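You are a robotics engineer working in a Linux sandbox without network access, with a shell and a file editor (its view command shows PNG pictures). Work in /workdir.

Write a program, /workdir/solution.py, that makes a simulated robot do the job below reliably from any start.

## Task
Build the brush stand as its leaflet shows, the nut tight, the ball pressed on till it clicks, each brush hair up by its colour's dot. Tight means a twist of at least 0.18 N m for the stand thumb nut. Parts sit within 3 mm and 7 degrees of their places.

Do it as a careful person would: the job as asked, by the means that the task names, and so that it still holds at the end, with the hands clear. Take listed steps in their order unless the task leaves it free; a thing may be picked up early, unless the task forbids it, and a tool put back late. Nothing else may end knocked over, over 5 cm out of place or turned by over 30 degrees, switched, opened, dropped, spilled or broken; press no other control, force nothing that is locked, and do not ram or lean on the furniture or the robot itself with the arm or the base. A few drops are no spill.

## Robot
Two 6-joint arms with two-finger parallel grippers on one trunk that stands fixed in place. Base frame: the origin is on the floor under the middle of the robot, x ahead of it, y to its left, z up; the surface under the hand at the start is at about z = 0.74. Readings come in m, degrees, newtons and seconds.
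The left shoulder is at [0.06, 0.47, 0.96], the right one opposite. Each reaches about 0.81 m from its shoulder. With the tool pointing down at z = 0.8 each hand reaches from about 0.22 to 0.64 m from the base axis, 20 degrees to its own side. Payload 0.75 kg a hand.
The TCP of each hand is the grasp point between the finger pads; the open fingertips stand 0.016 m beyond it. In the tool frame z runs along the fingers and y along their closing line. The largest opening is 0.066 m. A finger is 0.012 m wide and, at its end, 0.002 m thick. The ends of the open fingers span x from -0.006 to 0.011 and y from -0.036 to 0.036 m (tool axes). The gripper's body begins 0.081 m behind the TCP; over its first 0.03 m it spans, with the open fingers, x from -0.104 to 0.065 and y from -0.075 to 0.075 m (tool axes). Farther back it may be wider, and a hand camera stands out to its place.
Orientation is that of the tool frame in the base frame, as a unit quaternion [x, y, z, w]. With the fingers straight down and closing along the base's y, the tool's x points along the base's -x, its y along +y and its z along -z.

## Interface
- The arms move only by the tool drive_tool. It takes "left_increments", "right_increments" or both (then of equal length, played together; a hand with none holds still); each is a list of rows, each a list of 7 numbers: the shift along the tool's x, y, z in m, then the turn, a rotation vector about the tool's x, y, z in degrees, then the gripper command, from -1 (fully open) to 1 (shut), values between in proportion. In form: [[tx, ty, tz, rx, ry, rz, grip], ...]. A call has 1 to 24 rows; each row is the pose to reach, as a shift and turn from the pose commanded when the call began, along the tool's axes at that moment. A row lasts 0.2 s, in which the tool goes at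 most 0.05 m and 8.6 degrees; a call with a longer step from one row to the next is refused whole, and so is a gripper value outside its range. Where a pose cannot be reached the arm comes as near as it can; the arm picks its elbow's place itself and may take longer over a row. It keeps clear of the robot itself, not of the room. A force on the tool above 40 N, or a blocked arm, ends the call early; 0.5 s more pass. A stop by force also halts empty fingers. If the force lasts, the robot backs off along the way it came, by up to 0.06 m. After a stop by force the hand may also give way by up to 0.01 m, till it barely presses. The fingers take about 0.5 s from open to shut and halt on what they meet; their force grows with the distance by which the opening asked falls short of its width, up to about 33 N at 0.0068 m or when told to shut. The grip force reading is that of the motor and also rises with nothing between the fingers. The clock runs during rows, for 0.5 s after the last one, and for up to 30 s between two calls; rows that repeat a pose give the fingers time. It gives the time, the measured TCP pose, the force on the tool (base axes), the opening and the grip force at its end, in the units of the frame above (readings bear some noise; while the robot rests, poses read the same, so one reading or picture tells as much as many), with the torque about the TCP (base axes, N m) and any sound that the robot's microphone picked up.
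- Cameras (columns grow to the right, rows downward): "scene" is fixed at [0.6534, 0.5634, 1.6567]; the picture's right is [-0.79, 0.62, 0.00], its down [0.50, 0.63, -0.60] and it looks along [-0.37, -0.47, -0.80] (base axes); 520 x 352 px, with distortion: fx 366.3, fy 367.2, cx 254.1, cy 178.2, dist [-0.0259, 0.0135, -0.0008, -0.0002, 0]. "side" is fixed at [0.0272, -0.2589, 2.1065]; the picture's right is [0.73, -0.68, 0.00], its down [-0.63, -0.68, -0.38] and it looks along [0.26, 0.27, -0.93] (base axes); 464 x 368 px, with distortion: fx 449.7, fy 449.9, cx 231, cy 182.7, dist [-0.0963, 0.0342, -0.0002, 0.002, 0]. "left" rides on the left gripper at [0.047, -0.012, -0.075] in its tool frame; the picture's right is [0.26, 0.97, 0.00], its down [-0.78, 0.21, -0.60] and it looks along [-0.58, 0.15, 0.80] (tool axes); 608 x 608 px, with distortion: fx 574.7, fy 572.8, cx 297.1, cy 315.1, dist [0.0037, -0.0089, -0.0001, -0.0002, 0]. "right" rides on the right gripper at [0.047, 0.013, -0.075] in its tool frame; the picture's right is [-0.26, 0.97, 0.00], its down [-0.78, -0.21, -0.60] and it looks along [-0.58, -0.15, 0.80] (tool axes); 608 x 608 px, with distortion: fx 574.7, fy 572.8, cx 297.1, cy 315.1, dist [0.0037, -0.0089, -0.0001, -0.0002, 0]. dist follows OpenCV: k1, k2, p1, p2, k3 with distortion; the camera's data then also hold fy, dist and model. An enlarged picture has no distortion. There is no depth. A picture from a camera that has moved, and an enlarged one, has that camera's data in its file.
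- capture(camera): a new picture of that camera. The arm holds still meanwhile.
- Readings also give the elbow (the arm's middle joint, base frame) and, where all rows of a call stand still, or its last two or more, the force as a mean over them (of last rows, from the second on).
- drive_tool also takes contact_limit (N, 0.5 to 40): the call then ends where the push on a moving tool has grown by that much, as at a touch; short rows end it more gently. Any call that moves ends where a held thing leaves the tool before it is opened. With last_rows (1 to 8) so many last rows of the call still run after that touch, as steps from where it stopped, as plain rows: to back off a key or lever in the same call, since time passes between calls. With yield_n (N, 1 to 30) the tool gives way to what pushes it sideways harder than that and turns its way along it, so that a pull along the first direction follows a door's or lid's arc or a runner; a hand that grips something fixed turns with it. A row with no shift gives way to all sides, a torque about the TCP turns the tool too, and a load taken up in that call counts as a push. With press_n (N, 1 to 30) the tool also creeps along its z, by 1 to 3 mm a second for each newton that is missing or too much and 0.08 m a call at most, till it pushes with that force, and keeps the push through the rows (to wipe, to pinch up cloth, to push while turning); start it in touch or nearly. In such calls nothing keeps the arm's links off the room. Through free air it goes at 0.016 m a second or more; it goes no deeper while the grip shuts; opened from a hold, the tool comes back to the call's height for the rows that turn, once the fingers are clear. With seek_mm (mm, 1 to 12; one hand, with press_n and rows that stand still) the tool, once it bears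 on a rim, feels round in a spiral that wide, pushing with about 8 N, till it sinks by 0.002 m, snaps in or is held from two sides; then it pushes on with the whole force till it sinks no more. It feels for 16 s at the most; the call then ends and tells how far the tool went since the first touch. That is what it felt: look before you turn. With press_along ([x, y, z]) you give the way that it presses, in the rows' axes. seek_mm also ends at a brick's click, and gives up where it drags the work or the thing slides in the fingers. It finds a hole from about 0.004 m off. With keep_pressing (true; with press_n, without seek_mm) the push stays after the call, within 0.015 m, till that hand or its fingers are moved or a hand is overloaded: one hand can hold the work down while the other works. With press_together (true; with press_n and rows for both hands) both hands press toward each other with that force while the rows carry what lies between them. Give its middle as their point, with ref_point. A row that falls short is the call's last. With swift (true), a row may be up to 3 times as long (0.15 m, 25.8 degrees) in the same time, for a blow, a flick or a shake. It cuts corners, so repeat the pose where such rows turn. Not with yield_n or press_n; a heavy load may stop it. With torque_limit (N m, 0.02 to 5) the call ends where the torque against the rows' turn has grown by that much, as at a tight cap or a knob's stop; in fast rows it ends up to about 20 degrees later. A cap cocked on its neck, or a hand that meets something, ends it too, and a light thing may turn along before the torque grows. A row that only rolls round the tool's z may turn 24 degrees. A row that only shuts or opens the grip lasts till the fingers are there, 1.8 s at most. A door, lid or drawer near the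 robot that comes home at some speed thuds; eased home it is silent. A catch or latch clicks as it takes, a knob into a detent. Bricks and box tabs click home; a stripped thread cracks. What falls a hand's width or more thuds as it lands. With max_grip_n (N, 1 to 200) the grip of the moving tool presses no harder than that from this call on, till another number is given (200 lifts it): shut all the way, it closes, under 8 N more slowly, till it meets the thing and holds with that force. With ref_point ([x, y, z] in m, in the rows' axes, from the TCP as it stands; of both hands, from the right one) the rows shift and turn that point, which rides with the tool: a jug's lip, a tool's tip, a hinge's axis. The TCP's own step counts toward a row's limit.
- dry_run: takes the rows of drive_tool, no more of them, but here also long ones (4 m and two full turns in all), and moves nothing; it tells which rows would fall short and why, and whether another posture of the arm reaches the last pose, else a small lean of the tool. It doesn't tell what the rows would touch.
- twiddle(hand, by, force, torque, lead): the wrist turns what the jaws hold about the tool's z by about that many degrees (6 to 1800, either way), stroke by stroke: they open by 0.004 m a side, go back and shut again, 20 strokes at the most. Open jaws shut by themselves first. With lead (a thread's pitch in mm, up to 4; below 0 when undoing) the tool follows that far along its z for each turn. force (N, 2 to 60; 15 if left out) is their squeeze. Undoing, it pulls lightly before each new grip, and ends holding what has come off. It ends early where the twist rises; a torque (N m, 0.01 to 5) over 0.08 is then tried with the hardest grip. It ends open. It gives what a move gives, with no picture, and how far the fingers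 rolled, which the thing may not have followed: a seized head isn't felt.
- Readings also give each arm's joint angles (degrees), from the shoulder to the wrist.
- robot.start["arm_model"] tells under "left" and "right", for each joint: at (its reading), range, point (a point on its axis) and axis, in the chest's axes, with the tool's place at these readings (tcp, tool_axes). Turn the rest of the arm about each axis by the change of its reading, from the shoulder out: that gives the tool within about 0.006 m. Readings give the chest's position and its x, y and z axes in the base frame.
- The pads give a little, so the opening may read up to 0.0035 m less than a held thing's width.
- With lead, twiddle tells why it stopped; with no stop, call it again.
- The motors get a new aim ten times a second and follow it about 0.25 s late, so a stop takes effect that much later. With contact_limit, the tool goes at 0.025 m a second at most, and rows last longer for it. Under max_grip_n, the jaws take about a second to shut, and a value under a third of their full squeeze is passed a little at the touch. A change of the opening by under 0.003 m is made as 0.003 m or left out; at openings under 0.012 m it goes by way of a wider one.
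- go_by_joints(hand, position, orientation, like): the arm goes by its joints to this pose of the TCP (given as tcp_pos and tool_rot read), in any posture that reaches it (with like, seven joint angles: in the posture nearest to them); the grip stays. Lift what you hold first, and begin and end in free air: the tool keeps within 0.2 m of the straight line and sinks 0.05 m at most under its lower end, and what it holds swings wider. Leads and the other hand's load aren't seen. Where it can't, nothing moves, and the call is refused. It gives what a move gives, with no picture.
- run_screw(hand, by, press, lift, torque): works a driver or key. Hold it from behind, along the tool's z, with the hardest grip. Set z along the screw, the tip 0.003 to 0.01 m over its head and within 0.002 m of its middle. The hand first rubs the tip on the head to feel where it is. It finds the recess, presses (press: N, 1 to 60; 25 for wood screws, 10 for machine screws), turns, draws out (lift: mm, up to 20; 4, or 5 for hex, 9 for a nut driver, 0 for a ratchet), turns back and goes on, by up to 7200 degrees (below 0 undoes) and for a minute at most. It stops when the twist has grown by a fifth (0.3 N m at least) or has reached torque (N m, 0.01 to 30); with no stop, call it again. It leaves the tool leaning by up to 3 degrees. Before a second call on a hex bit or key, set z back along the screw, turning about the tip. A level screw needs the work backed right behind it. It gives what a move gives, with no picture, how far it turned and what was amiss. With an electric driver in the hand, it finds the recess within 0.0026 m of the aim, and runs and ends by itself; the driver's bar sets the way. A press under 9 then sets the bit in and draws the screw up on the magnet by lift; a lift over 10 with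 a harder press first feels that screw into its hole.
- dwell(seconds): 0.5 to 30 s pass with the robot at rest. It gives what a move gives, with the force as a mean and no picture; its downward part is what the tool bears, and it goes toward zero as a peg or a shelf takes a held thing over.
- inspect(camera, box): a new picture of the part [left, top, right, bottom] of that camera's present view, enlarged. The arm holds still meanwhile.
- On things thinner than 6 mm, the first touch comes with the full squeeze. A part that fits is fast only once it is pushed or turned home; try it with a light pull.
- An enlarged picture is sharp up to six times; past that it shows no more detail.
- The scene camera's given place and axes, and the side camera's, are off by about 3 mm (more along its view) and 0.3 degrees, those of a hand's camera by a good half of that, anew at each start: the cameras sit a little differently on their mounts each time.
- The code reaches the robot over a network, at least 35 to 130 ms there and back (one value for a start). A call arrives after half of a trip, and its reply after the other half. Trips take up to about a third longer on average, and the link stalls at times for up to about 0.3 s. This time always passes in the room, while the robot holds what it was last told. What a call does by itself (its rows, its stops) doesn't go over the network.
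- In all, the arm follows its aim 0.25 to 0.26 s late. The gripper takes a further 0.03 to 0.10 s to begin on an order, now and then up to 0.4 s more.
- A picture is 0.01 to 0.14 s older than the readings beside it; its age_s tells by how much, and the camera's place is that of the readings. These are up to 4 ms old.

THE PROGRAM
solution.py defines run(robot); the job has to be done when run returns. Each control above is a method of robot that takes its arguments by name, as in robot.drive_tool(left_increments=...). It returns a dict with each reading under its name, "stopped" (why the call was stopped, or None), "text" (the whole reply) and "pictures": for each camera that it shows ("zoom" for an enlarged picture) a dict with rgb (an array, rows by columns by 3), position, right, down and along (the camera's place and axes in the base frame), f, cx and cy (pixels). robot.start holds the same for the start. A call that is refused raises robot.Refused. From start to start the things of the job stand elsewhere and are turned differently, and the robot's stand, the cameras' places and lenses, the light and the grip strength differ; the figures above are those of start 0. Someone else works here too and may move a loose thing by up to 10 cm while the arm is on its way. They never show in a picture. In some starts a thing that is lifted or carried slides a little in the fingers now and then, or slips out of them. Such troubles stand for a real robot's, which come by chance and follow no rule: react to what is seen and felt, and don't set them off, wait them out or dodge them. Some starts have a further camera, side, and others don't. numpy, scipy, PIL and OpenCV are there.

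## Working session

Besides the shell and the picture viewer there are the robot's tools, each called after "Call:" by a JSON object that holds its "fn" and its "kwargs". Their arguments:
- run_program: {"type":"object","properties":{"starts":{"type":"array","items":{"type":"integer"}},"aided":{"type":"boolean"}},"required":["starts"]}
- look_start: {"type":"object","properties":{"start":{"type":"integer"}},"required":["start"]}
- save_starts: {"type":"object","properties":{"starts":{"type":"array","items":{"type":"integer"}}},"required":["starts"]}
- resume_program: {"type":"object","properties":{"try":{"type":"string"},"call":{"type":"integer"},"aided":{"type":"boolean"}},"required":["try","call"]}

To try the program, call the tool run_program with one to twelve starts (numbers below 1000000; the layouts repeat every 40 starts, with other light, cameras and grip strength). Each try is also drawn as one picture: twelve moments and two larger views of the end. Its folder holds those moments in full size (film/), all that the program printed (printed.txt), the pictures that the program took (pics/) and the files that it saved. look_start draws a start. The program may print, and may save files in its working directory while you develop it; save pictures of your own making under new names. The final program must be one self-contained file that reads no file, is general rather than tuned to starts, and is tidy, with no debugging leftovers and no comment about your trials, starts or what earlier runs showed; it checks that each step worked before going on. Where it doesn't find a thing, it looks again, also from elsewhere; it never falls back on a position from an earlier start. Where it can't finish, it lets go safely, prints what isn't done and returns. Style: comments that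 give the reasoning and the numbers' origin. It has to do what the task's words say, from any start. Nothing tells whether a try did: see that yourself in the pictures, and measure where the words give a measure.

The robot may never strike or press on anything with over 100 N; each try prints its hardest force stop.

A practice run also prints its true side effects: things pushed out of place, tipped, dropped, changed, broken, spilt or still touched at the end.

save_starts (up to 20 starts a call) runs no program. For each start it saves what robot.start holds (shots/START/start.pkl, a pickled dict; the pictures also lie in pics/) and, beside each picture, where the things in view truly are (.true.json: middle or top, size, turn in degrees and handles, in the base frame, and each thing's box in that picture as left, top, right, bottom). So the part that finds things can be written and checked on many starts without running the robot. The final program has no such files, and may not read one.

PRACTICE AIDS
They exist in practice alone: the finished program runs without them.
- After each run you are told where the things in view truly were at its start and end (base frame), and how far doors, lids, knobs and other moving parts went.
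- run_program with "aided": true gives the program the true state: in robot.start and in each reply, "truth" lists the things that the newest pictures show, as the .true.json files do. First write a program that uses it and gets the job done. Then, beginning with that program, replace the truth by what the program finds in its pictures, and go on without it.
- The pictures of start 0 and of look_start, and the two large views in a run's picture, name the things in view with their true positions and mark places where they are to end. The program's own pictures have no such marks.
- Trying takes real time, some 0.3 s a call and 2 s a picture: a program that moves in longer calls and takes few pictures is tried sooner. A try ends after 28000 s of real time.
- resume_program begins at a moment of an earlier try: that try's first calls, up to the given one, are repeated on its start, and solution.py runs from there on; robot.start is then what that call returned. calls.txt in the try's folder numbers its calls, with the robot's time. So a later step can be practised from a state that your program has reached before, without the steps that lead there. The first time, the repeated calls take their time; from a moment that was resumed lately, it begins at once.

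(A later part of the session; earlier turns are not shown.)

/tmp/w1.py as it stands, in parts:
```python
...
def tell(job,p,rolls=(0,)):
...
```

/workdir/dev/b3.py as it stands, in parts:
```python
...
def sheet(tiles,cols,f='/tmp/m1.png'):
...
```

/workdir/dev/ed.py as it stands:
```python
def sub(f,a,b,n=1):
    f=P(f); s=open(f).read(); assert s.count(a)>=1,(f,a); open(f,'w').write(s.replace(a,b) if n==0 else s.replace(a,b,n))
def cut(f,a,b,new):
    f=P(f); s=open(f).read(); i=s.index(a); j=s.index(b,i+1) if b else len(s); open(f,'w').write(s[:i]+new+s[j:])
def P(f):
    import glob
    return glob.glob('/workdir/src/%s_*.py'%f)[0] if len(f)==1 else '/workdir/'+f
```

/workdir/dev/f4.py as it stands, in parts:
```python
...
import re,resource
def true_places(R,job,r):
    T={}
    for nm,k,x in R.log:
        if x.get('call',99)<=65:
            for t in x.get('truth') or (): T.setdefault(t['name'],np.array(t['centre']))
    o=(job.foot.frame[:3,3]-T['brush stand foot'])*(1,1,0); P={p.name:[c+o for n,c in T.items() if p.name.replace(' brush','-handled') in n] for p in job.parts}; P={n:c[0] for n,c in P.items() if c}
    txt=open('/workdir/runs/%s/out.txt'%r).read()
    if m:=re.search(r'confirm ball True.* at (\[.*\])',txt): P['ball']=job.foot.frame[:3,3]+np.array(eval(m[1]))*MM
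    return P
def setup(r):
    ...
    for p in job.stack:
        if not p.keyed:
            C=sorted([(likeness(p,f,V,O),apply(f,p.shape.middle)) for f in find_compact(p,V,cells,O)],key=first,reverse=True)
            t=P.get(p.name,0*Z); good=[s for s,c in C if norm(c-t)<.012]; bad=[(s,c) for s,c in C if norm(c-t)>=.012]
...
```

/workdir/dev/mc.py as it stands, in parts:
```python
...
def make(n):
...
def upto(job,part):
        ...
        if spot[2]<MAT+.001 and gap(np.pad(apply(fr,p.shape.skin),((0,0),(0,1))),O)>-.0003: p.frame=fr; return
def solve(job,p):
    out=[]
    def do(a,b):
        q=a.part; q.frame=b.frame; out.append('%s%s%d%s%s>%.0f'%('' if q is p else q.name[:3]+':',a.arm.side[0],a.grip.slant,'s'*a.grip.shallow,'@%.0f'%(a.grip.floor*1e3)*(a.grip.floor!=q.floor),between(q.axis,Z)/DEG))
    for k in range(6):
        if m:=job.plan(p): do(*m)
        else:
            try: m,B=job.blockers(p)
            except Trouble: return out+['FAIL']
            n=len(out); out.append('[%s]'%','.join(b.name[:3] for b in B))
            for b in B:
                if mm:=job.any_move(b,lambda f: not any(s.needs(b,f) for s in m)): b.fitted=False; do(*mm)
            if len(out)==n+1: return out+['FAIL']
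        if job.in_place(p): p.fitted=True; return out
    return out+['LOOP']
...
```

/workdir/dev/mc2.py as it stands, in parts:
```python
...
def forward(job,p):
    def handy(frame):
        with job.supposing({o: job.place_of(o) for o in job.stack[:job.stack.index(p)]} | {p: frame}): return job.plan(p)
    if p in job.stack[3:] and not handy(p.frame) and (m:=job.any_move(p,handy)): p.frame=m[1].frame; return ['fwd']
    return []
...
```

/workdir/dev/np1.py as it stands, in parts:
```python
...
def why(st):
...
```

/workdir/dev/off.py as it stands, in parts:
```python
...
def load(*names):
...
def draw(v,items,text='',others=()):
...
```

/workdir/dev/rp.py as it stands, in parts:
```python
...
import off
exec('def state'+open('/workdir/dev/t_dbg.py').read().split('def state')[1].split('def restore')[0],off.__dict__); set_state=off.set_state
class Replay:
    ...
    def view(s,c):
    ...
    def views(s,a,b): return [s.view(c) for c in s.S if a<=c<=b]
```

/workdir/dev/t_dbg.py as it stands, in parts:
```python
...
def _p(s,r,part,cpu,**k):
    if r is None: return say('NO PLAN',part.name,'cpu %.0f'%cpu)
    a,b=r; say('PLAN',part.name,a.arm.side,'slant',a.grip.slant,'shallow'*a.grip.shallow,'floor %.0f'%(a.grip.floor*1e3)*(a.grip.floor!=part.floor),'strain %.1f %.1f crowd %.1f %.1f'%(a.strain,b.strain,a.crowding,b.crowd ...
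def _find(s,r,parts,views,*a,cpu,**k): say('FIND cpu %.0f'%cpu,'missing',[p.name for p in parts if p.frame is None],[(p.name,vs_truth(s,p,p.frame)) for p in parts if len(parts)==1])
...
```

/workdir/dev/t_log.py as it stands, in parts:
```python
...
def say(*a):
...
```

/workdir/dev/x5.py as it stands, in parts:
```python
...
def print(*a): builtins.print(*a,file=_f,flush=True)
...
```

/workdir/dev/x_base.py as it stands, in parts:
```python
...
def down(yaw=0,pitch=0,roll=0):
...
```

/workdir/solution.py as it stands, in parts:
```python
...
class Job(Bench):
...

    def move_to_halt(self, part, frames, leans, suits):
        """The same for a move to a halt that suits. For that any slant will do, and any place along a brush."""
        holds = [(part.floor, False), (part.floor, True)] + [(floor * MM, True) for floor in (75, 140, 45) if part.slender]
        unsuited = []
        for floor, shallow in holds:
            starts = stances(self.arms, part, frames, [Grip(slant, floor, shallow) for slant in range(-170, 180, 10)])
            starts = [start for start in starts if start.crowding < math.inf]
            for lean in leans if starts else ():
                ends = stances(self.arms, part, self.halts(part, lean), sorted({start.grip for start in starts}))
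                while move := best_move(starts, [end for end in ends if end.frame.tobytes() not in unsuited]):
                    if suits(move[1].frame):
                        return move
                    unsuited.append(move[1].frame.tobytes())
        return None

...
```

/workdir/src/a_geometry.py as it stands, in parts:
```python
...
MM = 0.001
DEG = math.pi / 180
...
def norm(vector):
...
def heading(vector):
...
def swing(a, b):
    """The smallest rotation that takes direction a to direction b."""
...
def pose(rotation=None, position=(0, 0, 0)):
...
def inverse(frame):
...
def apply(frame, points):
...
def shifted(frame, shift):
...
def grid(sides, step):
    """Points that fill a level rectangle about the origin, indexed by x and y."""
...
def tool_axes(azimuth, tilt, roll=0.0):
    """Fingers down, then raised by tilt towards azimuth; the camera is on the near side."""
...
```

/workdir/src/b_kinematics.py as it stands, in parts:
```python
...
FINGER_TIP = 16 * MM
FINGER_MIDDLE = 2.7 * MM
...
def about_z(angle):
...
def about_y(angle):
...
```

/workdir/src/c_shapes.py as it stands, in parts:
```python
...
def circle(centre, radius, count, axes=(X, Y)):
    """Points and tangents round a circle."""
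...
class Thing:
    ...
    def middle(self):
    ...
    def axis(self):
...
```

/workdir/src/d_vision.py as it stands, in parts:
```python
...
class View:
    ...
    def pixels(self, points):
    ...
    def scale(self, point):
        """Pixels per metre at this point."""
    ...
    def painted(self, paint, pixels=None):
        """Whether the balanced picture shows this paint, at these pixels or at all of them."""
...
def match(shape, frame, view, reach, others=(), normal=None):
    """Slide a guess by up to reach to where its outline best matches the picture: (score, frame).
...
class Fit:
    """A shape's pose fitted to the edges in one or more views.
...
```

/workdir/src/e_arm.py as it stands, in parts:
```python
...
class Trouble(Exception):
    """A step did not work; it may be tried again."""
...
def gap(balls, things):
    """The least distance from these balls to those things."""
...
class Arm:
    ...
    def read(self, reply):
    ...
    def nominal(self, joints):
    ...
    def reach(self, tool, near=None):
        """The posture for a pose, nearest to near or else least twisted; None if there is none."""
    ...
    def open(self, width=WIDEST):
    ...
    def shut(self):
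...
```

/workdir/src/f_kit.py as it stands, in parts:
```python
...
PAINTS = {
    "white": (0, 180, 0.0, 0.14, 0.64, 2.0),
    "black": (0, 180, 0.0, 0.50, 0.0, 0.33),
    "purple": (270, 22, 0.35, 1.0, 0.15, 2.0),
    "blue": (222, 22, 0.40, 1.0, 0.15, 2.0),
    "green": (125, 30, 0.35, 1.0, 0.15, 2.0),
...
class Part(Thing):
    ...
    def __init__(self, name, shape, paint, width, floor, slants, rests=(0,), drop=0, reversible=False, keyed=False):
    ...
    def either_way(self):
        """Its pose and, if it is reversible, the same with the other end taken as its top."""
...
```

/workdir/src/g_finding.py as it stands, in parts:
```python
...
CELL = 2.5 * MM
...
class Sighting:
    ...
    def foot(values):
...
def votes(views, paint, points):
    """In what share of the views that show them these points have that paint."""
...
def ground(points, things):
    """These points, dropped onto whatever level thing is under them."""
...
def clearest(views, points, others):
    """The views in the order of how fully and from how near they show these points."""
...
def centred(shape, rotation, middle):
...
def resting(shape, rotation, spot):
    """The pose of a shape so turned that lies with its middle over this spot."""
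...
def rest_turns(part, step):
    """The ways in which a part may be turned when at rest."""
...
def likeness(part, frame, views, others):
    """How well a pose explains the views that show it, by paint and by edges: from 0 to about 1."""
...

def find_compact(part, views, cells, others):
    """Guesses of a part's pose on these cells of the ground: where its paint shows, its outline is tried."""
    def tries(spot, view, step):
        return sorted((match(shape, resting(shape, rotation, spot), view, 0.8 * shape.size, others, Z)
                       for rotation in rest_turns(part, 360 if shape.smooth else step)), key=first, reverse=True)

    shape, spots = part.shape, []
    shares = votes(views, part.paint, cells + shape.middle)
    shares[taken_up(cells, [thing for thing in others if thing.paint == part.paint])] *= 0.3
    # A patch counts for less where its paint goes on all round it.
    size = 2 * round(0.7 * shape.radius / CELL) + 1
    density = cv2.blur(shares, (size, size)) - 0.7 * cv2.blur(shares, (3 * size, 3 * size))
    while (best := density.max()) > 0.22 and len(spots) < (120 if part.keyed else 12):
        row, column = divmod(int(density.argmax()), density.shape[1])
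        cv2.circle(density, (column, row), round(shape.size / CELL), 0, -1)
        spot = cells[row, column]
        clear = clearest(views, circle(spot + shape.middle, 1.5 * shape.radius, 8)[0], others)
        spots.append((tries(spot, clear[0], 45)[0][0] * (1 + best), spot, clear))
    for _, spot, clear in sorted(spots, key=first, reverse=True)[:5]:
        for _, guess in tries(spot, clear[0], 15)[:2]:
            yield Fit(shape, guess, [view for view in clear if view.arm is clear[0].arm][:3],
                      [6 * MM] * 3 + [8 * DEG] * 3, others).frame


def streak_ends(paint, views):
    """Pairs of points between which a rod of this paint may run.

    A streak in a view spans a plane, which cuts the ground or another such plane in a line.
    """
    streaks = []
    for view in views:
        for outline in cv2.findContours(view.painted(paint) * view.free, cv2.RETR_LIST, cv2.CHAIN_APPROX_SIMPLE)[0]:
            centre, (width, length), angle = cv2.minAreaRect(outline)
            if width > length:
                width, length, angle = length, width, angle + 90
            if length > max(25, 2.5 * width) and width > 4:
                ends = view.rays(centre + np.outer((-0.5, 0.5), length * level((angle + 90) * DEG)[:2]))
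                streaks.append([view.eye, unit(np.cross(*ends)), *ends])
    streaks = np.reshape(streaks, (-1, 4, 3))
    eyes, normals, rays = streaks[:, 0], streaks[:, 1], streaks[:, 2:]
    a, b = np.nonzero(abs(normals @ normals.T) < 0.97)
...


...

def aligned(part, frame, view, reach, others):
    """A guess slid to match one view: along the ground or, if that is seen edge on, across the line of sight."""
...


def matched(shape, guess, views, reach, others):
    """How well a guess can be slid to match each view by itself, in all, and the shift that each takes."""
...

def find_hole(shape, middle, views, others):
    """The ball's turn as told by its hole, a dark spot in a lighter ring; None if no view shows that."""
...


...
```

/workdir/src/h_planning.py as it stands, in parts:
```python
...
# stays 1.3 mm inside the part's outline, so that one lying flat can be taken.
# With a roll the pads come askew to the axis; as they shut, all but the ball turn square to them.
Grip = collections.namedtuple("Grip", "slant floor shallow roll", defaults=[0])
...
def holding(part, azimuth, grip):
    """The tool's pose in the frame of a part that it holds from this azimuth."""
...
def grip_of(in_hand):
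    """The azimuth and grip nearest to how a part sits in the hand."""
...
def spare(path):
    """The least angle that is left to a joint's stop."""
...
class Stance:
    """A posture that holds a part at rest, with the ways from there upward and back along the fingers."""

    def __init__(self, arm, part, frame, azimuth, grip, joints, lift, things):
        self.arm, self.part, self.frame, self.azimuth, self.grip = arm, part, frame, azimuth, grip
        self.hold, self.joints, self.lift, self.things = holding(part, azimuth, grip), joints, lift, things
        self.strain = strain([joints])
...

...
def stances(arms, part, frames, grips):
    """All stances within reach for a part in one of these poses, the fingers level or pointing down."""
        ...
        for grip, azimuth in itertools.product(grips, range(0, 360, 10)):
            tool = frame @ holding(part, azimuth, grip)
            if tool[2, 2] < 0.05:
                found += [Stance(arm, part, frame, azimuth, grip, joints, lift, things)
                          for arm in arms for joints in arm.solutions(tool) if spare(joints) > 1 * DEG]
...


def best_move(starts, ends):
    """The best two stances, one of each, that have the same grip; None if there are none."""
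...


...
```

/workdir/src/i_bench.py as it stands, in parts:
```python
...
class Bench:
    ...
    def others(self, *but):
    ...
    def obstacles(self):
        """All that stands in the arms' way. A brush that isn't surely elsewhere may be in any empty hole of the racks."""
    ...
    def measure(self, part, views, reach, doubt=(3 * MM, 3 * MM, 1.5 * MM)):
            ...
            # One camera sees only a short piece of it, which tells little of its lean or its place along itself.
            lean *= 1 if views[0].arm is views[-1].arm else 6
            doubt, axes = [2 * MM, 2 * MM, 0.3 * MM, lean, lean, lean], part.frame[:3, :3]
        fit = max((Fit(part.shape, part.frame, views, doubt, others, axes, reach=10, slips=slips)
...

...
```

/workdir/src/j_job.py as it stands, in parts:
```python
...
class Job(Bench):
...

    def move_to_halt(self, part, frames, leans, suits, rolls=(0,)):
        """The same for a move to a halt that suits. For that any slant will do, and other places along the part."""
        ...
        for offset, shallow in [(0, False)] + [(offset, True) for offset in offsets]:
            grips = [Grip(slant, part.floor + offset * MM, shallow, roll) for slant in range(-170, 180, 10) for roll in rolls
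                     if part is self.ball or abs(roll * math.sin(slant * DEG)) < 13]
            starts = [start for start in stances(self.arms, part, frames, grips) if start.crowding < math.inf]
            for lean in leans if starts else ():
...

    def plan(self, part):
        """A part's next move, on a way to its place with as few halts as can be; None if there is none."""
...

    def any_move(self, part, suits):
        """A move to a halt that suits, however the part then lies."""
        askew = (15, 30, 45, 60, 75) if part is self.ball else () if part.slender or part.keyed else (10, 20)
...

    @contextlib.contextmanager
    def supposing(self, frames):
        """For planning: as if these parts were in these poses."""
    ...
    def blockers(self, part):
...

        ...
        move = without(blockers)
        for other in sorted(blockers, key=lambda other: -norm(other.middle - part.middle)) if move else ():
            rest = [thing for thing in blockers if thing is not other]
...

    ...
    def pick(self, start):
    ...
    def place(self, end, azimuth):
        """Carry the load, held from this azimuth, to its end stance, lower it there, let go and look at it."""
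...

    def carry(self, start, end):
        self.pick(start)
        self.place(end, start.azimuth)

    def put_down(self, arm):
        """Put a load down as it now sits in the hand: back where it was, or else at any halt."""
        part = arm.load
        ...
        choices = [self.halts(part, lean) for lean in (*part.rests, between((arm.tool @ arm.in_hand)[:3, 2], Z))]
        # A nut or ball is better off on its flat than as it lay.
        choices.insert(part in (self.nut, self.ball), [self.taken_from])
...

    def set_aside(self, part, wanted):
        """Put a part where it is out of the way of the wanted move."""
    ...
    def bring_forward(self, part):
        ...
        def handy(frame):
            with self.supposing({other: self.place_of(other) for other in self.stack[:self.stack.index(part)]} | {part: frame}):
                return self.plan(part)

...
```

```bash
cd /workdir && cat > /tmp/w2.py <<'E'
exec(open('/tmp/w1.py').read().split('if __name')[0])
for n,i in((12,1),(19,3),(31,3)):
    job=make(n); p=job.stack[i]; tell(job,p,(-20,-10,0,10,20)); print([(q.name[:6],(q.middle-job.foot.frame[:3,3]).round(3).tolist()) for q in job.stack[:5] if q.frame is not None])
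E
./py /tmp/w2.py; python - <<'E'
import cv2,numpy as np,json,glob
ims=[]
for n,c in((12,(.608,-.01,.75)),(19,(.617,.026,.75)),(31,(.673,.068,.75)),(5,(.683,-.082,.75))):
    f=[f for f in(f'/workdir/shots/{m}/pics/000_{k}.png' for k in('side','scene') for m in(n,n+200)) if glob.glob(f)]
    f=f[0] if f else glob.glob(f'/workdir/shots/{n}/pics/*s[ic][de]*e.png')[0]
    p=json.load(open(f[:-3]+'json')); d=np.array(c)-p['position']; u=[p['f']*d@p[k]/(d@p['along']) for k in('right','down')]; x,y=u[0]+p['cx'],u[1]+p['cy']
    ims.append(cv2.resize(cv2.getRectSubPix(cv2.imread(f),(150,150),(x,y)),(380,380),interpolation=cv2.INTER_CUBIC))
m=cv2.imread('/tmp/m1.png')[:,:900]; m=cv2.resize(m,(760,380))
cv2.imwrite('/tmp/m2.png',np.vstack([np.hstack(ims[:3]),np.hstack([ims[3],m])]))
E
```

```text
short sleeve [ 0.608 -0.01   0.747] [0. 0. 1.] [173. -70.  -5.] [0.465 0.06  0.825] [0.728, 0.715]
Counter({('r', 'at:board'): 195, ('l', 'at:board'): 120, ('l', 'at:foot'): 115, ('r', 'at:red brush'): 114, ('r', 'at:table'): 104, ('r', 'at:purple brush'): 69, ('r', 'at:black brush'): 60, ('l', 'at:table'): 43, ('r', 'at:green brush'): 24, ('r', 'at:far rack'): 17, ('r', 'at:white brush'): 8})
[('drip d', [-0.105, 0.175, 0.008]), ('short ', [0.143, -0.07, -0.005]), ('socket', [-0.147, 0.352, 0.011]), ('long s', [0.126, -0.031, 0.017]), ('guide ', [0.052, 0.297, 0.009])]
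long sleeve [0.617 0.026 0.751] [1. 0. 0.] [182.  16.  -1.] [0.465 0.01  0.825] [0.712, 0.746]
Counter({('l', 'at:board'): 491, ('l', 'at:table'): 213, ('l', 'at:foot'): 180, ('r', 'at:board'): 11, ('l', 'OK'): 8, ('r', 'at:foot'): 8, ('l', 'way:table'): 6, ('r', 'at:green brush'): 4})
[('drip d', [-0.048, 0.168, 0.008]), ('short ', [-0.211, 0.119, -0.001]), ('socket', [-0.097, 0.382, 0.011]), ('long s', [0.152, 0.016, -0.001]), ('guide ', [0.103, 0.268, 0.009])]
long sleeve [0.673 0.068 0.751] [1. 0. 0.] [193. -73.  -1.] [0.511 0.144 0.825] [0.733, 0.816]
Counter({('l', 'at:board'): 159, ('l', 'at:foot'): 130, ('l', 'at:table'): 30, ('l', 'at:leaflet'): 5})
[('drip d', [-0.1, 0.178, 0.008]), ('short ', [-0.198, 0.106, 0.0]), ('socket', [-0.059, 0.39, 0.011]), ('long s', [0.162, -0.076, -0.001]), ('guide ', [0.076, 0.233, 0.009])]
```

View /tmp/m2.png

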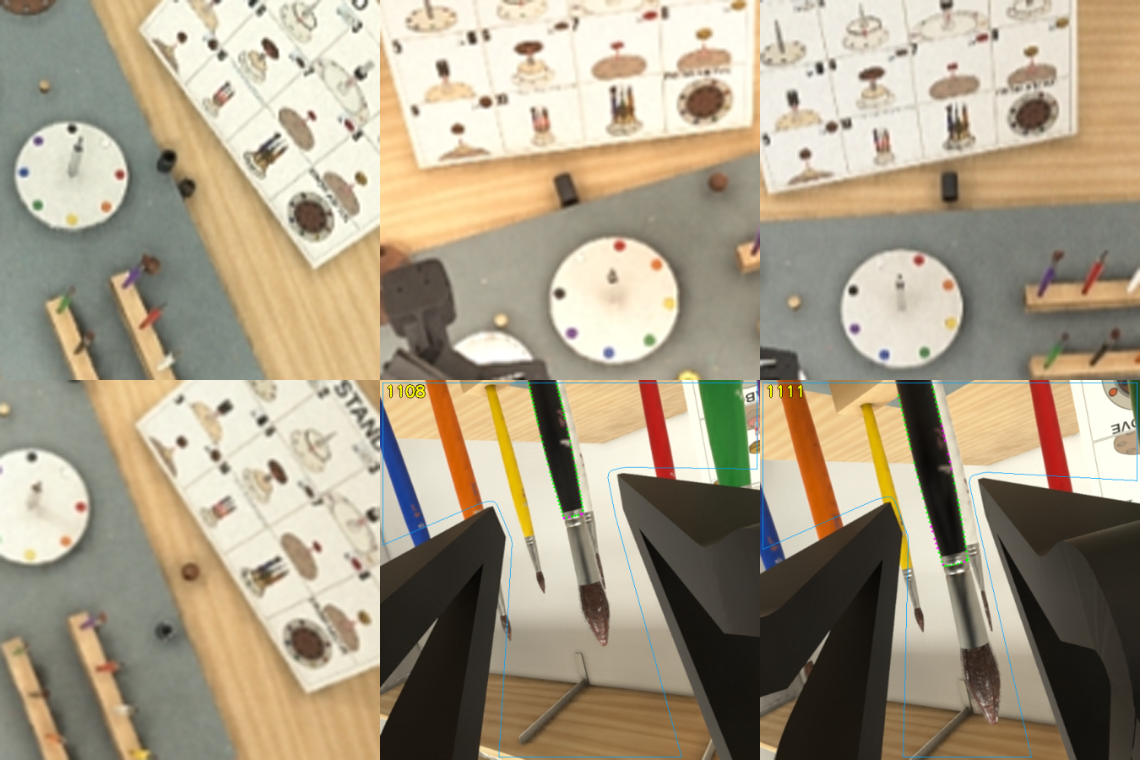

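```bash
cd /workdir && cat > /tmp/e7.py <<'E'
from ed import *
sub('h',"# With a roll the pads come askew to the axis; as they shut, all but the ball turn square to them.","# Only the ball can be held with a roll, the pads not square to its axis.")
sub('h','''    def __init__(self, arm, part, frame, azimuth, grip, joints, lift, things):''','''    def __init__(self, arm, part, frame, azimuth, grip, hold, joints, lift, things):''')
sub('h','''self.hold, self.joints, self.lift, self.things = holding(part, azimuth, grip), joints, lift, things''','''self.hold, self.joints, self.lift, self.things = hold, joints, lift, things''')
sub('h','''            tool = frame @ holding(part, azimuth, grip)
''','''            tool = frame @ (hold := holding(part, azimuth, grip))
''')
sub('h','Stance(arm, part, frame, azimuth, grip, joints, lift, things)','Stance(arm, part, frame, azimuth, grip, hold, joints, lift, things)')
sub('h','def best_move','''def last_resort(arms, part, chance):
    """The best of many chance stances in which the very fingertips get hold of a small part; or None.

    The pads may come askew, for they turn the part square as they shut. Both
    they and the part reach at least 2.5 mm beyond the point that is pinched.
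    """
    found, things = [], [thing for thing in arms[0].obstacles() if thing is not part]
    low, high = (part.shape.middle[2],) * 2 if part.shape.smooth else (2.5 * MM, part.shape.height - 2.5 * MM)
    for arm in arms:
        for azimuth, tilt, roll, across, depth, height in chance.uniform((-70, -20, -25, -3.5, 2.5, low), (70, 80, 25, 3.5, 6, high), (20000, 6)):
            rotation = tool_axes(heading(part.middle - arm.shoulder) + azimuth * DEG, tilt * DEG, (roll + 180 * chance.integers(2)) * DEG)
            tool = pose(rotation, apply(part.frame, height * Z)) @ pose(position=(across * MM - FINGER_MIDDLE, 0, depth * MM - FINGER_TIP))
            askew = 0 if part.shape.smooth else abs(rotation[:, 1] @ part.axis)
            if askew < 0.7 and (joints := arm.reach(tool)) is not None and spare(joints) > 1 * DEG:
                hold = inverse(part.frame) @ tool
                stance = Stance(arm, part, part.frame, *grip_of(inverse(hold)), hold, joints, 30 * MM, things)
                found.append((stance.strain + 12 * askew + 0.4 * (abs(across) - depth), stance))
    least, best = math.inf, None
    for cost, stance in sorted(found, key=first):
        if cost < least and cost + stance.crowding < least:
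            least, best = cost + stance.crowding, stance
    return best


def best_move''')
sub('j','def move_to_halt(self, part, frames, leans, suits, rolls=(0,)):','def move_to_halt(self, part, frames, leans, suits):')
cut('j','''            grips = [Grip(slant, part.floor + offset''','''            starts = [''','''            grips = [Grip(slant, part.floor + offset * MM, shallow) for slant in range(-170, 180, 10)]
''')
cut('j','''        """A move to a halt that suits, however''','''    @contextlib''','''        """A move to a halt that suits, however the part then lies. Failing that, a mere start: the halt is left open."""
        move = self.move_to_halt(part, part.either_way(), part.rests, suits)
        if not (move or part.slender or part.keyed) and (start := last_resort(self.arms, part, self.chance)):
            return [start]
        return move

''')
sub('j','''    def carry(self, start, end):
        self.pick(start)
        self.place(end, start.azimuth)
''','''    def carry(self, start, end=None):
        self.pick(start)
        if end:
            self.place(end, start.azimuth)
        else:
            self.put_down(start.arm)
''')
cut('j','''        # A nut or ball is better off''','''    def set_aside''','''        # A small part is better off upright in the open than as it lay.
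        choices.insert(0 if part.slender or part.keyed else len(choices), [self.taken_from])
        for frames in choices:
            for end in sorted(stances([arm], part, frames, [grip]), key=lambda end: end.strain + self.chance.uniform(0, 0.5)):
                if end.crowding < math.inf:
                    self.place(end, azimuth)
                    return
        raise Trouble(f"there is no place for the {part.name}")

''')
sub('j','''"""Put a load down as it now sits in the hand: back where it was, or else at any halt."""''','''"""Put a load down as it now sits in the hand, back where it was or at any halt."""''')
sub('dev/mc.py','''    def do(a,b):
''','''    def do(a,b=None):
        if b is None:
            b=down(job,a); out.append('LAST%.0f/%.0f'%(np.arcsin(a.hold[2,1])/DEG,a.strain+a.crowding))
            if b is None: return out.append('NODOWN')
''')
sub('dev/mc.py','def solve','''def down(job,a):
    arm,p=a.arm,a.part; h=inverse(a.hold); keep=dict(arm.__dict__); got=[]
    if p is not job.ball: h=centred(p.shape,swing(h[:3,2],h[:3,2]*(1,0,1))@h[:3,:3],apply(h,p.shape.middle)*(1,0,1))
    arm.load,arm.in_hand,arm.joints,arm.reported=p,h,a.joints,arm.nominal(a.joints); arm.other.park=lambda:0; job.place=lambda e,az:got.append(e); job.taken_from=p.frame
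    try: job.put_down(arm)
    except Trouble: got=[None]
    arm.__dict__.update(keep); return got[0]
def solve''')
sub('dev/mc2.py','p.frame=m[1].frame;','p.frame=(m[1] if len(m)>1 else down(job,m[0])).frame; print("  ",len(m),m[0].hold[2,1].round(2),round(m[0].strain+m[0].crowding));')
sub('dev/t_dbg.py',"    a,b=r; say(","    if len(r)==1: return say('PLAN LAST RESORT',part.name,r[0].arm.side,'askew %.2f strain %.1f crowd %.1f cpu %.0f'%(r[0].hold[2,1],r[0].strain,r[0].crowding,cpu))\n    a,b=r; say(")
sub('i','''            lean *= 1 if views[0].arm is views[-1].arm else 6
''','''            lean = (0.05 if views[0].arm is views[-1].arm else 2) * DEG
''')
E
./py /tmp/e7.py; ./py dev/mc2.py '[31,19,7]' '[3]' & ./py dev/mc2.py '[12]' '[1]'; ./py dev/mc2.py '[5,12]' '[7]'; wait; ./py dev/ex2.py measure 041_start94:brush
```

```text
   1 0.34 5
31 long s [0.673 0.068 0.751] lean 90 fwd l55>0 11s
12 short  [ 0.608 -0.01   0.747] lean 0 [pur] pur:l50s>89 [lon] lon:l30>0 [whi,red] whi:r70s>89 red:r40s>89 FAIL 244s
1108 black brush  1 0.83/70 lean 1.3 (179, [2.9, -0.9, 2.9])
1111 black brush  2 0.94/142 lean 4.3 (179, [0.8, 0.7, 3.7])Traceback (most recent call last):
  File "/workdir/dev/mc2.py", line 17, in <module>
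    at=p.middle.round(3); l=between(p.axis,Z)/DEG; t=time.time(); r=forward(job,p); upto(job,p); r+=solve(job,p)
                                                                                                    ~~~~~^^^^^^^
  File "/workdir/dev/mc.py", line 34, in solve
    if m:=job.plan(p): do(*m)
                       ~~^^^^
  File "/workdir/dev/mc.py", line 32, in do
    q=a.part; q.frame=b.frame; out.append('%s%s%d%s%s>%.0f'%('' if q is p else q.name[:3]+':',a.arm.side[0],a.grip.slant,'s'*a.grip.shallow,'@%.0f'%(a.grip.floor*1e3)*(a.grip.floor!=q.floor),between(q.axis,Z)/DEG))
                                                                                                                                            ~~~~~~~~~~~~~~~~~~~~~~~~~~^^~~~~~~~~~~~~~~~~~~~~~~
TypeError: can't multiply sequence by non-int of type 'numpy.bool'
Traceback (most recent call last):
  File "/workdir/dev/mc2.py", line 17, in <module>
    at=p.middle.round(3); l=between(p.axis,Z)/DEG; t=time.time(); r=forward(job,p); upto(job,p); r+=solve(job,p)
                                                                                                    ~~~~~^^^^^^^
  File "/workdir/dev/mc.py", line 34, in solve
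    if m:=job.plan(p): do(*m)
                       ~~^^^^
  File "/workdir/dev/mc.py", line 32, in do
    q=a.part; q.frame=b.frame; out.append('%s%s%d%s%s>%.0f'%('' if q is p else q.name[:3]+':',a.arm.side[0],a.grip.slant,'s'*a.grip.shallow,'@%.0f'%(a.grip.floor*1e3)*(a.grip.floor!=q.floor),between(q.axis,Z)/DEG))
                                                                                                                                            ~~~~~~~~~~~~~~~~~~~~~~~~~~^^~~~~~~~~~~~~~~~~~~~~~~
TypeError: can't multiply sequence by non-int of type 'numpy.bool'
```

```bash
cd /workdir && cat > /tmp/e8.py <<'E'
from ed import *
sub('dev/mc.py',"*(a.grip.floor!=q.floor)","*bool(a.grip.floor!=q.floor)")
sub('h','def last_resort(arms, part, chance):','def last_resort(arms, part):')
sub('h','''    for arm in arms:
        for azimuth, tilt, roll, across''','''    for arm in arms:
        chance = np.random.default_rng(0)
        for azimuth, tilt, roll, across''')
sub('j','last_resort(self.arms, part, self.chance)','last_resort(self.arms, part)')
E
./py /tmp/e8.py; cat > /tmp/w3.py <<'E'
from mc2 import *
from np1 import why
ALL=[]; _i=Stance.__init__
def ini(s,*a): _i(s,*a); ALL.append(s)
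Stance.__init__=ini
def t(job,p,gone):
    with job.supposing({q:shifted(q.frame,-Z) for q in job.parts if q.name[:3] in gone.split()}):
        ALL.clear(); t0=time.time(); s=last_resort(job.arms,p)
        print(gone,len(ALL),'%.0fs'%(time.time()-t0),s and (s.arm.side,round(s.strain,1),round(s.crowding,1),(s.joints/DEG).round()),dict(collections.Counter(s.arm.side[0]+' '+why(s) for s in ALL[::6]).most_common(9)),flush=True)
if sys.argv[1]=='12':
    job=make(12); p=job.stack[1]; upto(job,p)
    for g in('lon','lon pur','lon pur red'): t(job,p,g)
else:
    job=make(5); p=job.ball; p.frame=resting(p.shape,about_z(1)@about_y(132*DEG),ground(np.array([.683,-.082,0]),job.others())); upto(job,p)
    for g in('','red','red whi','red whi pur bla ora'): t(job,p,g)
E
./py /tmp/w3.py 12 > /tmp/a.txt & ./py /tmp/w3.py 5; wait; cat /tmp/a.txt
```

```text
 1072 3s None {'r at:board': 64, 'r at:white brush': 29, 'r at:red brush': 29, 'r at:orange brush': 18, 'r at:table': 17, 'r at:far rack': 11, 'r at:blue brush': 9, 'r at:purple brush': 2}
red 1072 3s None {'r at:board': 67, 'r at:orange brush': 44, 'r at:white brush': 29, 'r at:table': 17, 'r at:far rack': 11, 'r at:blue brush': 9, 'r at:purple brush': 2}
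red whi 1072 3s None {'r at:board': 74, 'r at:orange brush': 47, 'r at:blue brush': 28, 'r at:table': 17, 'r at:far rack': 11, 'r at:purple brush': 2}
red whi pur bla ora 1072 3s ('right', np.float64(5.2), np.float64(3.2), array([ 35.,  69.,  48., -45.,  15.,  68.])) {'r at:board': 105, 'r at:blue brush': 33, 'r at:table': 17, 'r at:far rack': 13, 'r OK': 5, 'r way:far rack': 3, 'r way:leaflet': 2, 'r way:table': 1}
lon 3962 6s ('left', np.float64(6.0), np.float64(0.7), array([-41.,  70.,  41.,   2.,  25., -20.])) {'r at:board': 134, 'l at:board': 102, 'r at:purple brush': 80, 'r at:table': 72, 'r at:red brush': 70, 'l at:foot': 66, 'l at:table': 37, 'r at:black brush': 29, 'l at:drip dish': 19}
lon pur 3962 6s ('left', np.float64(6.0), np.float64(0.7), array([-41.,  70.,  41.,   2.,  25., -20.])) {'r at:board': 162, 'l at:board': 102, 'r at:red brush': 78, 'r at:table': 73, 'l at:foot': 66, 'r at:black brush': 57, 'l at:table': 37, 'r at:far rack': 23, 'l at:drip dish': 19}
lon pur red 3962 4s ('right', np.float64(2.0), np.float64(0.9), array([39., 67., 44.,  3., 27., 14.])) {'r at:board': 219, 'l at:board': 102, 'r at:table': 74, 'l at:foot': 66, 'r at:black brush': 57, 'l at:table': 37, 'r at:far rack': 28, 'r at:white brush': 20, 'l at:drip dish': 19}
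```

```bash
cd /workdir && cat > /tmp/e9.py <<'E'
from ed import *
cut('h','def last_resort','def best_move','''def last_resort(arms, part):
    """A stance in which the very fingertips get hold of a small part, bred from chance ones; or None.

    The pads may come askew, for they turn the part square as they shut. Both
    they and the part reach at least 2.5 mm beyond the point that is pinched.
    """
    def judged(arm, spin, values):
        azimuth, tilt, roll, across, depth, height = values = np.clip(values, least, most)
        rotation = tool_axes(heading(part.middle - arm.shoulder) + azimuth * DEG, tilt * DEG, (spin + roll) * DEG)
        tool = (pose(rotation, apply(part.frame, height * Z))
                @ pose(position=(across * MM - FINGER_MIDDLE, 0, depth * MM - FINGER_TIP)))
        askew = 0 if part.shape.smooth else abs(rotation[:, 1] @ part.axis)
        if askew > 0.7 or (joints := arm.reach(tool)) is None or spare(joints) < 1 * DEG:
            return []
        hold, balls = inverse(part.frame) @ tool, arm.balls(joints, part.width + 7 * MM)
        stance = Stance(arm, part, part.frame, *grip_of(inverse(hold)), hold, joints, 30 * MM, things)
        crowding = max(0, 3 - 3 * gap(balls, things) / MM) + max(0, 3 - gap(balls, strangers) / (4 * MM))
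        return [(stance.strain + crowding + 12 * askew + 0.4 * (abs(across) - depth), stance, spin, values)]

    things = [thing for thing in arms[0].obstacles() if thing is not part]
    strangers, chance = [thing for thing in things if not thing.close], np.random.default_rng(0)
    low, high = (part.shape.middle[2],) * 2 if part.shape.smooth else (2.5 * MM, part.shape.height - 2.5 * MM)
    least, most = np.array([(-70, -20, -25, -3.5, 2.5, low), (70, 80, 25, 3.5, 6, high)])
    found = [item for arm, spin in itertools.product(arms, (0, 180))
             for values in chance.uniform(least, most, (4000, 6)) for item in judged(arm, spin, values)]
    for spread in (0.08, 0.06, 0.04, 0.03, 0.02, 0.01):
        found += [item for _, stance, spin, values in sorted(found, key=first)[:40] * 15
                  for item in judged(stance.arm, spin, chance.normal(values, spread * (most - least)))]
    return next((stance for _, stance, _, _ in sorted(found, key=first) if stance.crowding < math.inf), None)


''')
sub('j','for other in sorted(blockers, key=lambda other: -norm(other.middle - part.middle)) if move else ():','for other in sorted(blockers, key=lambda other: (not other.slender, -norm(other.middle - part.middle))) if move else ():')
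E
./py /tmp/e9.py; (./py dev/mc2.py '[31,19,7,10]' '[3]' > /tmp/a.txt 2>&1; ./py dev/mc2.py '[12]' '[1]' >> /tmp/a.txt 2>&1) & ./py dev/mc2.py '[5,12]' '[7]'; wait; cat /tmp/a.txt
```

```text
5 ball [ 0.683 -0.082  0.751] lean 104 [ora,red] ora:r50>0 red:r30s>0 LAST-33/12 r-54s@4>49 r-50s>0 l45>0 92s
12 ball [ 0.608 -0.01   0.752] lean 49 [pur] pur:l50>0 LAST6/4 r89s@6>49 l10>0 l18>0 91s
31 long s [0.673 0.068 0.751] lean 90 LAST12/5 l123s@-7>90 l55>0 27s
19 long s [0.617 0.026 0.751] lean 90 LAST14/1 l122s@4>90 l45>0 28s
7 long s [ 0.674 -0.115  0.752] lean 90 LAST2/6 r-125s@-7>90 r55>0 26s
10 long s [0.663 0.083 0.751] lean 90 LAST11/1 l134s@8>90 l45>0 23s
12 short  [ 0.608 -0.01   0.747] lean 0 [lon] lon:l30>0 LAST-16/5 l45s@6>0 l48>0 101s
```

```bash
cd /workdir && ./py - <<'E'
from ed import *
sub('j','''| {part: frame}):
                return self.plan(part)''','''| {part: frame}):
                return len(self.plan(part) or ()) == 2''')
sub('dev/f4.py',"def true_places","if 'BV' in os.environ: PAINTS['black']=PAINTS['black'][:5]+(float(os.environ['BV']),)\ndef true_places")
E
for v in 0.33 0.39; do BV=$v ./py dev/f4.py 041_start8{1,2,3,4,5,6,7,8,9} 041_start9{3,4} > /tmp/f$v.txt 2>&1 & done; wait; cut -c10- /tmp/f0.33.txt; cut -c10- /tmp/f0.39.txt | sed 's/ wa .*//'
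```

```text
81 sh 1.18/0.42 lo 1.54/0.41 wa 1.57/0.63 th 1.53/0.09 ba 1.31/0.46
82 sh 1.07/0.72 lo 0.00/0.63 !![-260  112    3] wa 1.52/0.00 th 1.40/0.00 ba 1.04/0.32
83 sh 1.42/0.88 lo 1.28/0.46 wa 1.55/0.25 th 1.43/0.08 ba 0.00/1.21 !![-186   65    8]
84 sh 0.97/0.51 lo 1.49/0.50 wa 1.54/0.00 th 1.54/0.00 ba 1.03/0.43
85 sh 1.45/0.62 lo 1.53/0.57 wa 1.58/0.00 th 1.48/0.16 ba 0.94/0.43
86 sh 1.41/0.65 lo 1.46/0.50 wa 1.57/0.00 th 1.50/0.00 ba 1.15/0.70
87 sh 1.41/0.91 lo 1.13/0.44 wa 1.58/0.00 th 1.57/0.00 ba 0.00/1.21 !![ -92 -132    9]
88 sh 1.44/0.38 lo 1.44/0.53 wa 1.54/0.00 th 1.37/0.00 ba 0.00/1.33 !![-150  -55    9]
89 sh 0.35/0.71 !![-242  137   -1] lo 1.38/0.63 wa 1.50/0.00 th 1.41/0.10 ba 0.00/1.28 !![149 103  -5]
93 sh 1.43/0.65 lo 1.32/0.82 wa 1.51/0.00 th 1.53/0.00 ba 1.20/0.50
94 sh 1.17/0.45 lo 1.50/0.45 wa 1.52/0.00 th 1.39/0.48 ba 1.20/0.27
81 sh 1.00/0.49 lo 1.52/0.47
82 sh 0.96/0.71 lo 0.00/0.68 !![-259   61    1]
83 sh 1.36/0.86 lo 1.26/0.49
84 sh 1.09/0.38 lo 1.36/0.56
85 sh 1.37/0.61 lo 1.50/0.55
86 sh 1.37/0.41 lo 1.44/0.59
87 sh 1.30/0.86 lo 1.11/0.49
88 sh 1.39/0.35 lo 1.39/0.55
89 sh 0.38/0.69 !![-242  126   -2] lo 1.32/0.63
93 sh 1.40/0.45 lo 1.21/0.83
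94 sh 1.00/0.42 lo 1.43/0.47
```

```bash
cd /workdir && cat > /tmp/k1.py <<'E'
from f4 import *
ims=[]
for r,i in(('041_start82',3),('041_start89',1)):
    R,job,V,P=setup(r); p=job.stack[i]; c=P[p.name]; O=job.others(); print(r,apply(inverse(job.board),c)*1e3)
    cells=ground(c+grid((.06,.06),CELL),O); C=[(likeness(p,f,V,O),f) for f in find_compact(p,V,cells,O)]; print([(round(s,2),((apply(f,p.shape.middle)-c)*1e3).round()) for s,f in C])
    f=max(C,key=first)[1] if C else None
    for v in clearest(V,circle(c,.015,8)[0],O)[:6]:
        im=v.rgb.copy() if f is None else draw(v,[(p.shape,f)],'',O); b=im.copy(); b[v.painted('black')]=(0,0,255); h=int(v.scale(c)*.08)
        ims.append(np.vstack([cv2.resize(cv2.getRectSubPix(x,(h,h),tuple(v.pixels(c))),(200,200)) for x in(im,b)]))
sheet(ims,6)
E
./py /tmp/k1.py
```

```text
041_start82 [-195.1077  -10.9783   -1.    ]
[(np.float64(0.62), array([-33.,  38., -12.])), (np.float64(0.37), array([-32.,  39.,   9.])), (np.float64(0.9), array([ 0., -4.,  0.])), (np.float64(0.5), array([ 8., -5., -6.])), (np.float64(0.9), array([ 0., -4.,  0.])), (np.float64(0.5), array([ 8., -5., -6.]))]
041_start89 [-169.3875  181.3439   -1.    ]
[(np.float64(0.16), array([ 1.,  2., 11.])), (np.float64(0.35), array([1., 1., 8.])), (np.float64(0.16), array([ 1.,  2., 11.])), (np.float64(0.34), array([1., 1., 8.])), (np.float64(0.16), array([ 1., -1., 12.])), (np.float64(0.34), array([1., 1., 8.]))]
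```

View /tmp/m1.png

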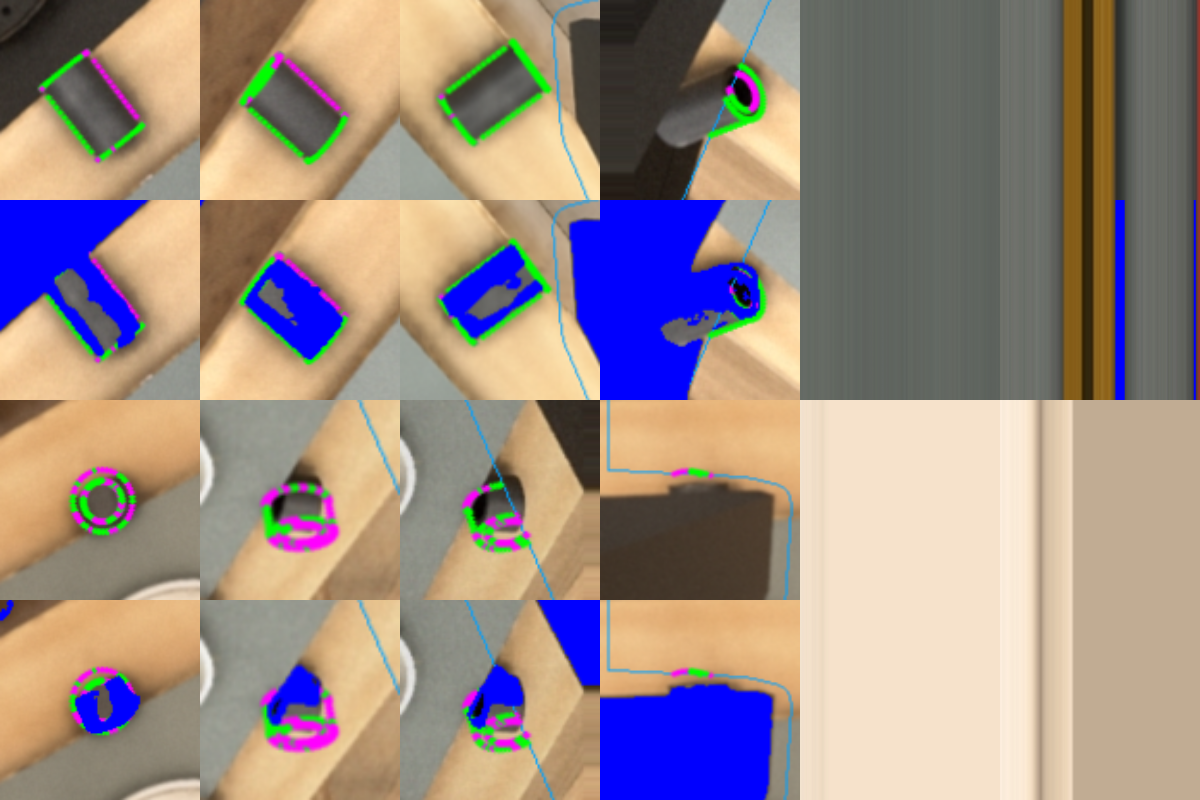

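```bash
cd /workdir && ./py - <<'E'
from ed import *
cut('g','''    def tries(spot, view, step):''','''    shape, spots = part.shape, []''','''    def tries(spot, views, step):
        frames = [resting(shape, rotation, spot) for rotation in rest_turns(part, 360 if shape.smooth else step)]
        return sorted(((*matched(shape, frame, views, 0.8 * shape.size, others), frame) for frame in frames), key=first, reverse=True)

''')
cut('g','''    while (best := density.max()) > 0.22''','''def streak_ends''','''    while (best := density.max()) > 0.15 and len(spots) < (120 if part.keyed else 30):
        row, column = divmod(int(density.argmax()), density.shape[1])
        cv2.circle(density, (column, row), round(shape.size / CELL), 0, -1)
        spot = cells[row, column]
        clear = clearest(views, circle(spot + shape.middle, 1.5 * shape.radius, 8)[0], others)
        spots.append((tries(spot, clear[:1], 45)[0][0] * (1 + best), spot, [view for view in clear if view.arm is clear[0].arm][:3]))
    for _, spot, clear in sorted(spots, key=first, reverse=True)[:6]:
        for _, slips, guess in tries(spot, clear, 20)[:3]:
            yield Fit(shape, guess, clear, [6 * MM] * 3 + [8 * DEG] * 3, others, slips=slips).frame


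''')
s=open(P('g')).read(); i=s.index('def aligned'); j=s.index('def find_hole'); blk=s[i:j]; s=s[:i]+s[j:]; s=s.replace('def find_compact',blk+'def find_compact'); open(P('g'),'w').write(s)
sub('f','0.50, 0.0, 0.33)','0.50, 0.0, 0.35)')
sub('dev/f4.py','''        if not p.keyed:
''','''        if p.name in P:
            O=job.others(p); cells=ground(cells,O)
''')
E
time (./py dev/f4.py 041_start8{1,2,3,4,5,6} > /tmp/a.txt 2>&1 &  ./py dev/f4.py 041_start8{7,8,9} 041_start9{3,4}; wait; cat /tmp/a.txt)
```

```text
041_start87 dr 1.29/0.00 sh 1.39/0.91 so 0.80/0.34 lo 1.13/0.82 gu 1.42/0.09 wa 1.58/0.00 th 1.57/0.19
041_start88 dr 1.28/0.42 sh 1.44/0.32 so 1.01/0.20 lo 1.43/0.89 gu 1.41/0.40 wa 1.54/0.00 th 1.39/0.00
041_start89 dr 1.28/0.24 sh 0.50/0.72 !![-242  144   -4] so 1.07/0.13 lo 1.36/0.63 gu 1.31/0.51 wa 1.50/0.00 th 1.42/0.14
041_start93 dr 1.35/0.02 sh 1.43/0.65 so 0.50/0.25 lo 1.29/0.86 gu 1.34/0.15 wa 1.52/0.00 th 1.53/0.07 ba 1.21/0.23
041_start94 dr 1.36/0.04 sh 1.16/0.28 so 0.63/0.37 lo 1.50/0.87 gu 1.36/0.57 wa 1.52/0.35 th 1.39/0.54 ba 1.19/1.13 !![-221  -93  -14]
041_start81 dr 1.40/0.00 sh 1.15/0.53 so 1.05/0.16 lo 1.53/0.41 gu 1.33/0.36 wa 1.57/0.00 th 1.53/0.00 ba 1.31/0.44
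041_start82 dr 1.41/0.23 sh 1.04/0.69 so 0.98/0.15 lo 0.00/0.61 !![-260  117   -1] gu 1.35/0.00 wa 1.52/0.00 th 1.42/0.06 ba 1.03/0.42
041_start83 dr 1.30/0.01 sh 1.41/0.88 so 0.83/0.10 lo 1.28/0.87 gu 1.37/0.60 wa 1.55/0.00 th 1.43/0.18
041_start84 dr 1.29/0.24 sh 1.06/0.47 so 0.92/0.47 lo 1.47/0.49 gu 1.35/0.48 wa 1.55/0.00 th 1.54/0.14 ba 0.89/0.72
041_start85 dr 1.42/0.44 sh 1.42/0.62 so 0.95/0.26 lo 1.53/0.80 gu 1.35/0.06 wa 1.57/0.11 th 1.47/0.11 ba 1.02/0.36
041_start86 dr 1.35/0.00 sh 1.40/0.64 so 0.87/0.32 lo 1.46/0.85 gu 1.31/0.12 wa 1.58/0.27 th 1.51/0.43 ba 1.17/0.52
real	3m3.308s
user	5m27.129s
sys	0m0.916s
```

```bash
cd /workdir && ./py - <<'E'
from ed import *
cut('g','''    def tries(spot, views, step):''','''    shape, spots = part.shape, []''','''    def tries(spot, view, step):
        return sorted((match(shape, resting(shape, rotation, spot), view, 0.8 * shape.size, others, Z)
                       for rotation in rest_turns(part, 360 if shape.smooth else step)), key=first, reverse=True)

''')
cut('g','''        spots.append((tries(spot, clear[:1]''','''def streak_ends''','''        spots.append((tries(spot, clear[0], 45)[0][0] * (1 + best), spot, clear))
    for _, spot, clear in sorted(spots, key=first, reverse=True)[:6]:
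        for _, guess in tries(spot, clear[0], 15)[:2]:
            yield Fit(shape, guess, [view for view in clear if view.arm is clear[0].arm][:3],
                      [6 * MM] * 3 + [8 * DEG] * 3, others).frame


''')
E
cat > /tmp/k2.py <<'E'
from f4 import *
R,job,V,P=setup('041_start82'); p=job.stack[3]; c=P[p.name]; O=job.others(); shape=p.shape
cells=ground(apply(job.board,.03*X)+grid((.54,1.2),CELL),O); shares=votes(V,'black',cells+shape.middle); size = 2 * round(0.7 * shape.radius / CELL) + 1
d=cv2.blur(shares, (size, size)) - 0.7 * cv2.blur(shares, (3 * size, 3 * size)); near=np.linalg.norm((cells-c)[...,:2],axis=-1)<.012; print(c,d[near].max(),shares[near].mean())
im=np.vstack([np.dstack([np.clip(x,0,1)*255]*3) for x in(shares,d*2)]).astype(np.uint8); im[np.vstack([near]*2),0]=255; cv2.imwrite('/tmp/m1.png',cv2.resize(im,None,fx=1.6,fy=1.6))
E
./py /tmp/k2.py
```

```text
[0.2437 0.1022 0.751 ] 0.5844935 0.6175375
```

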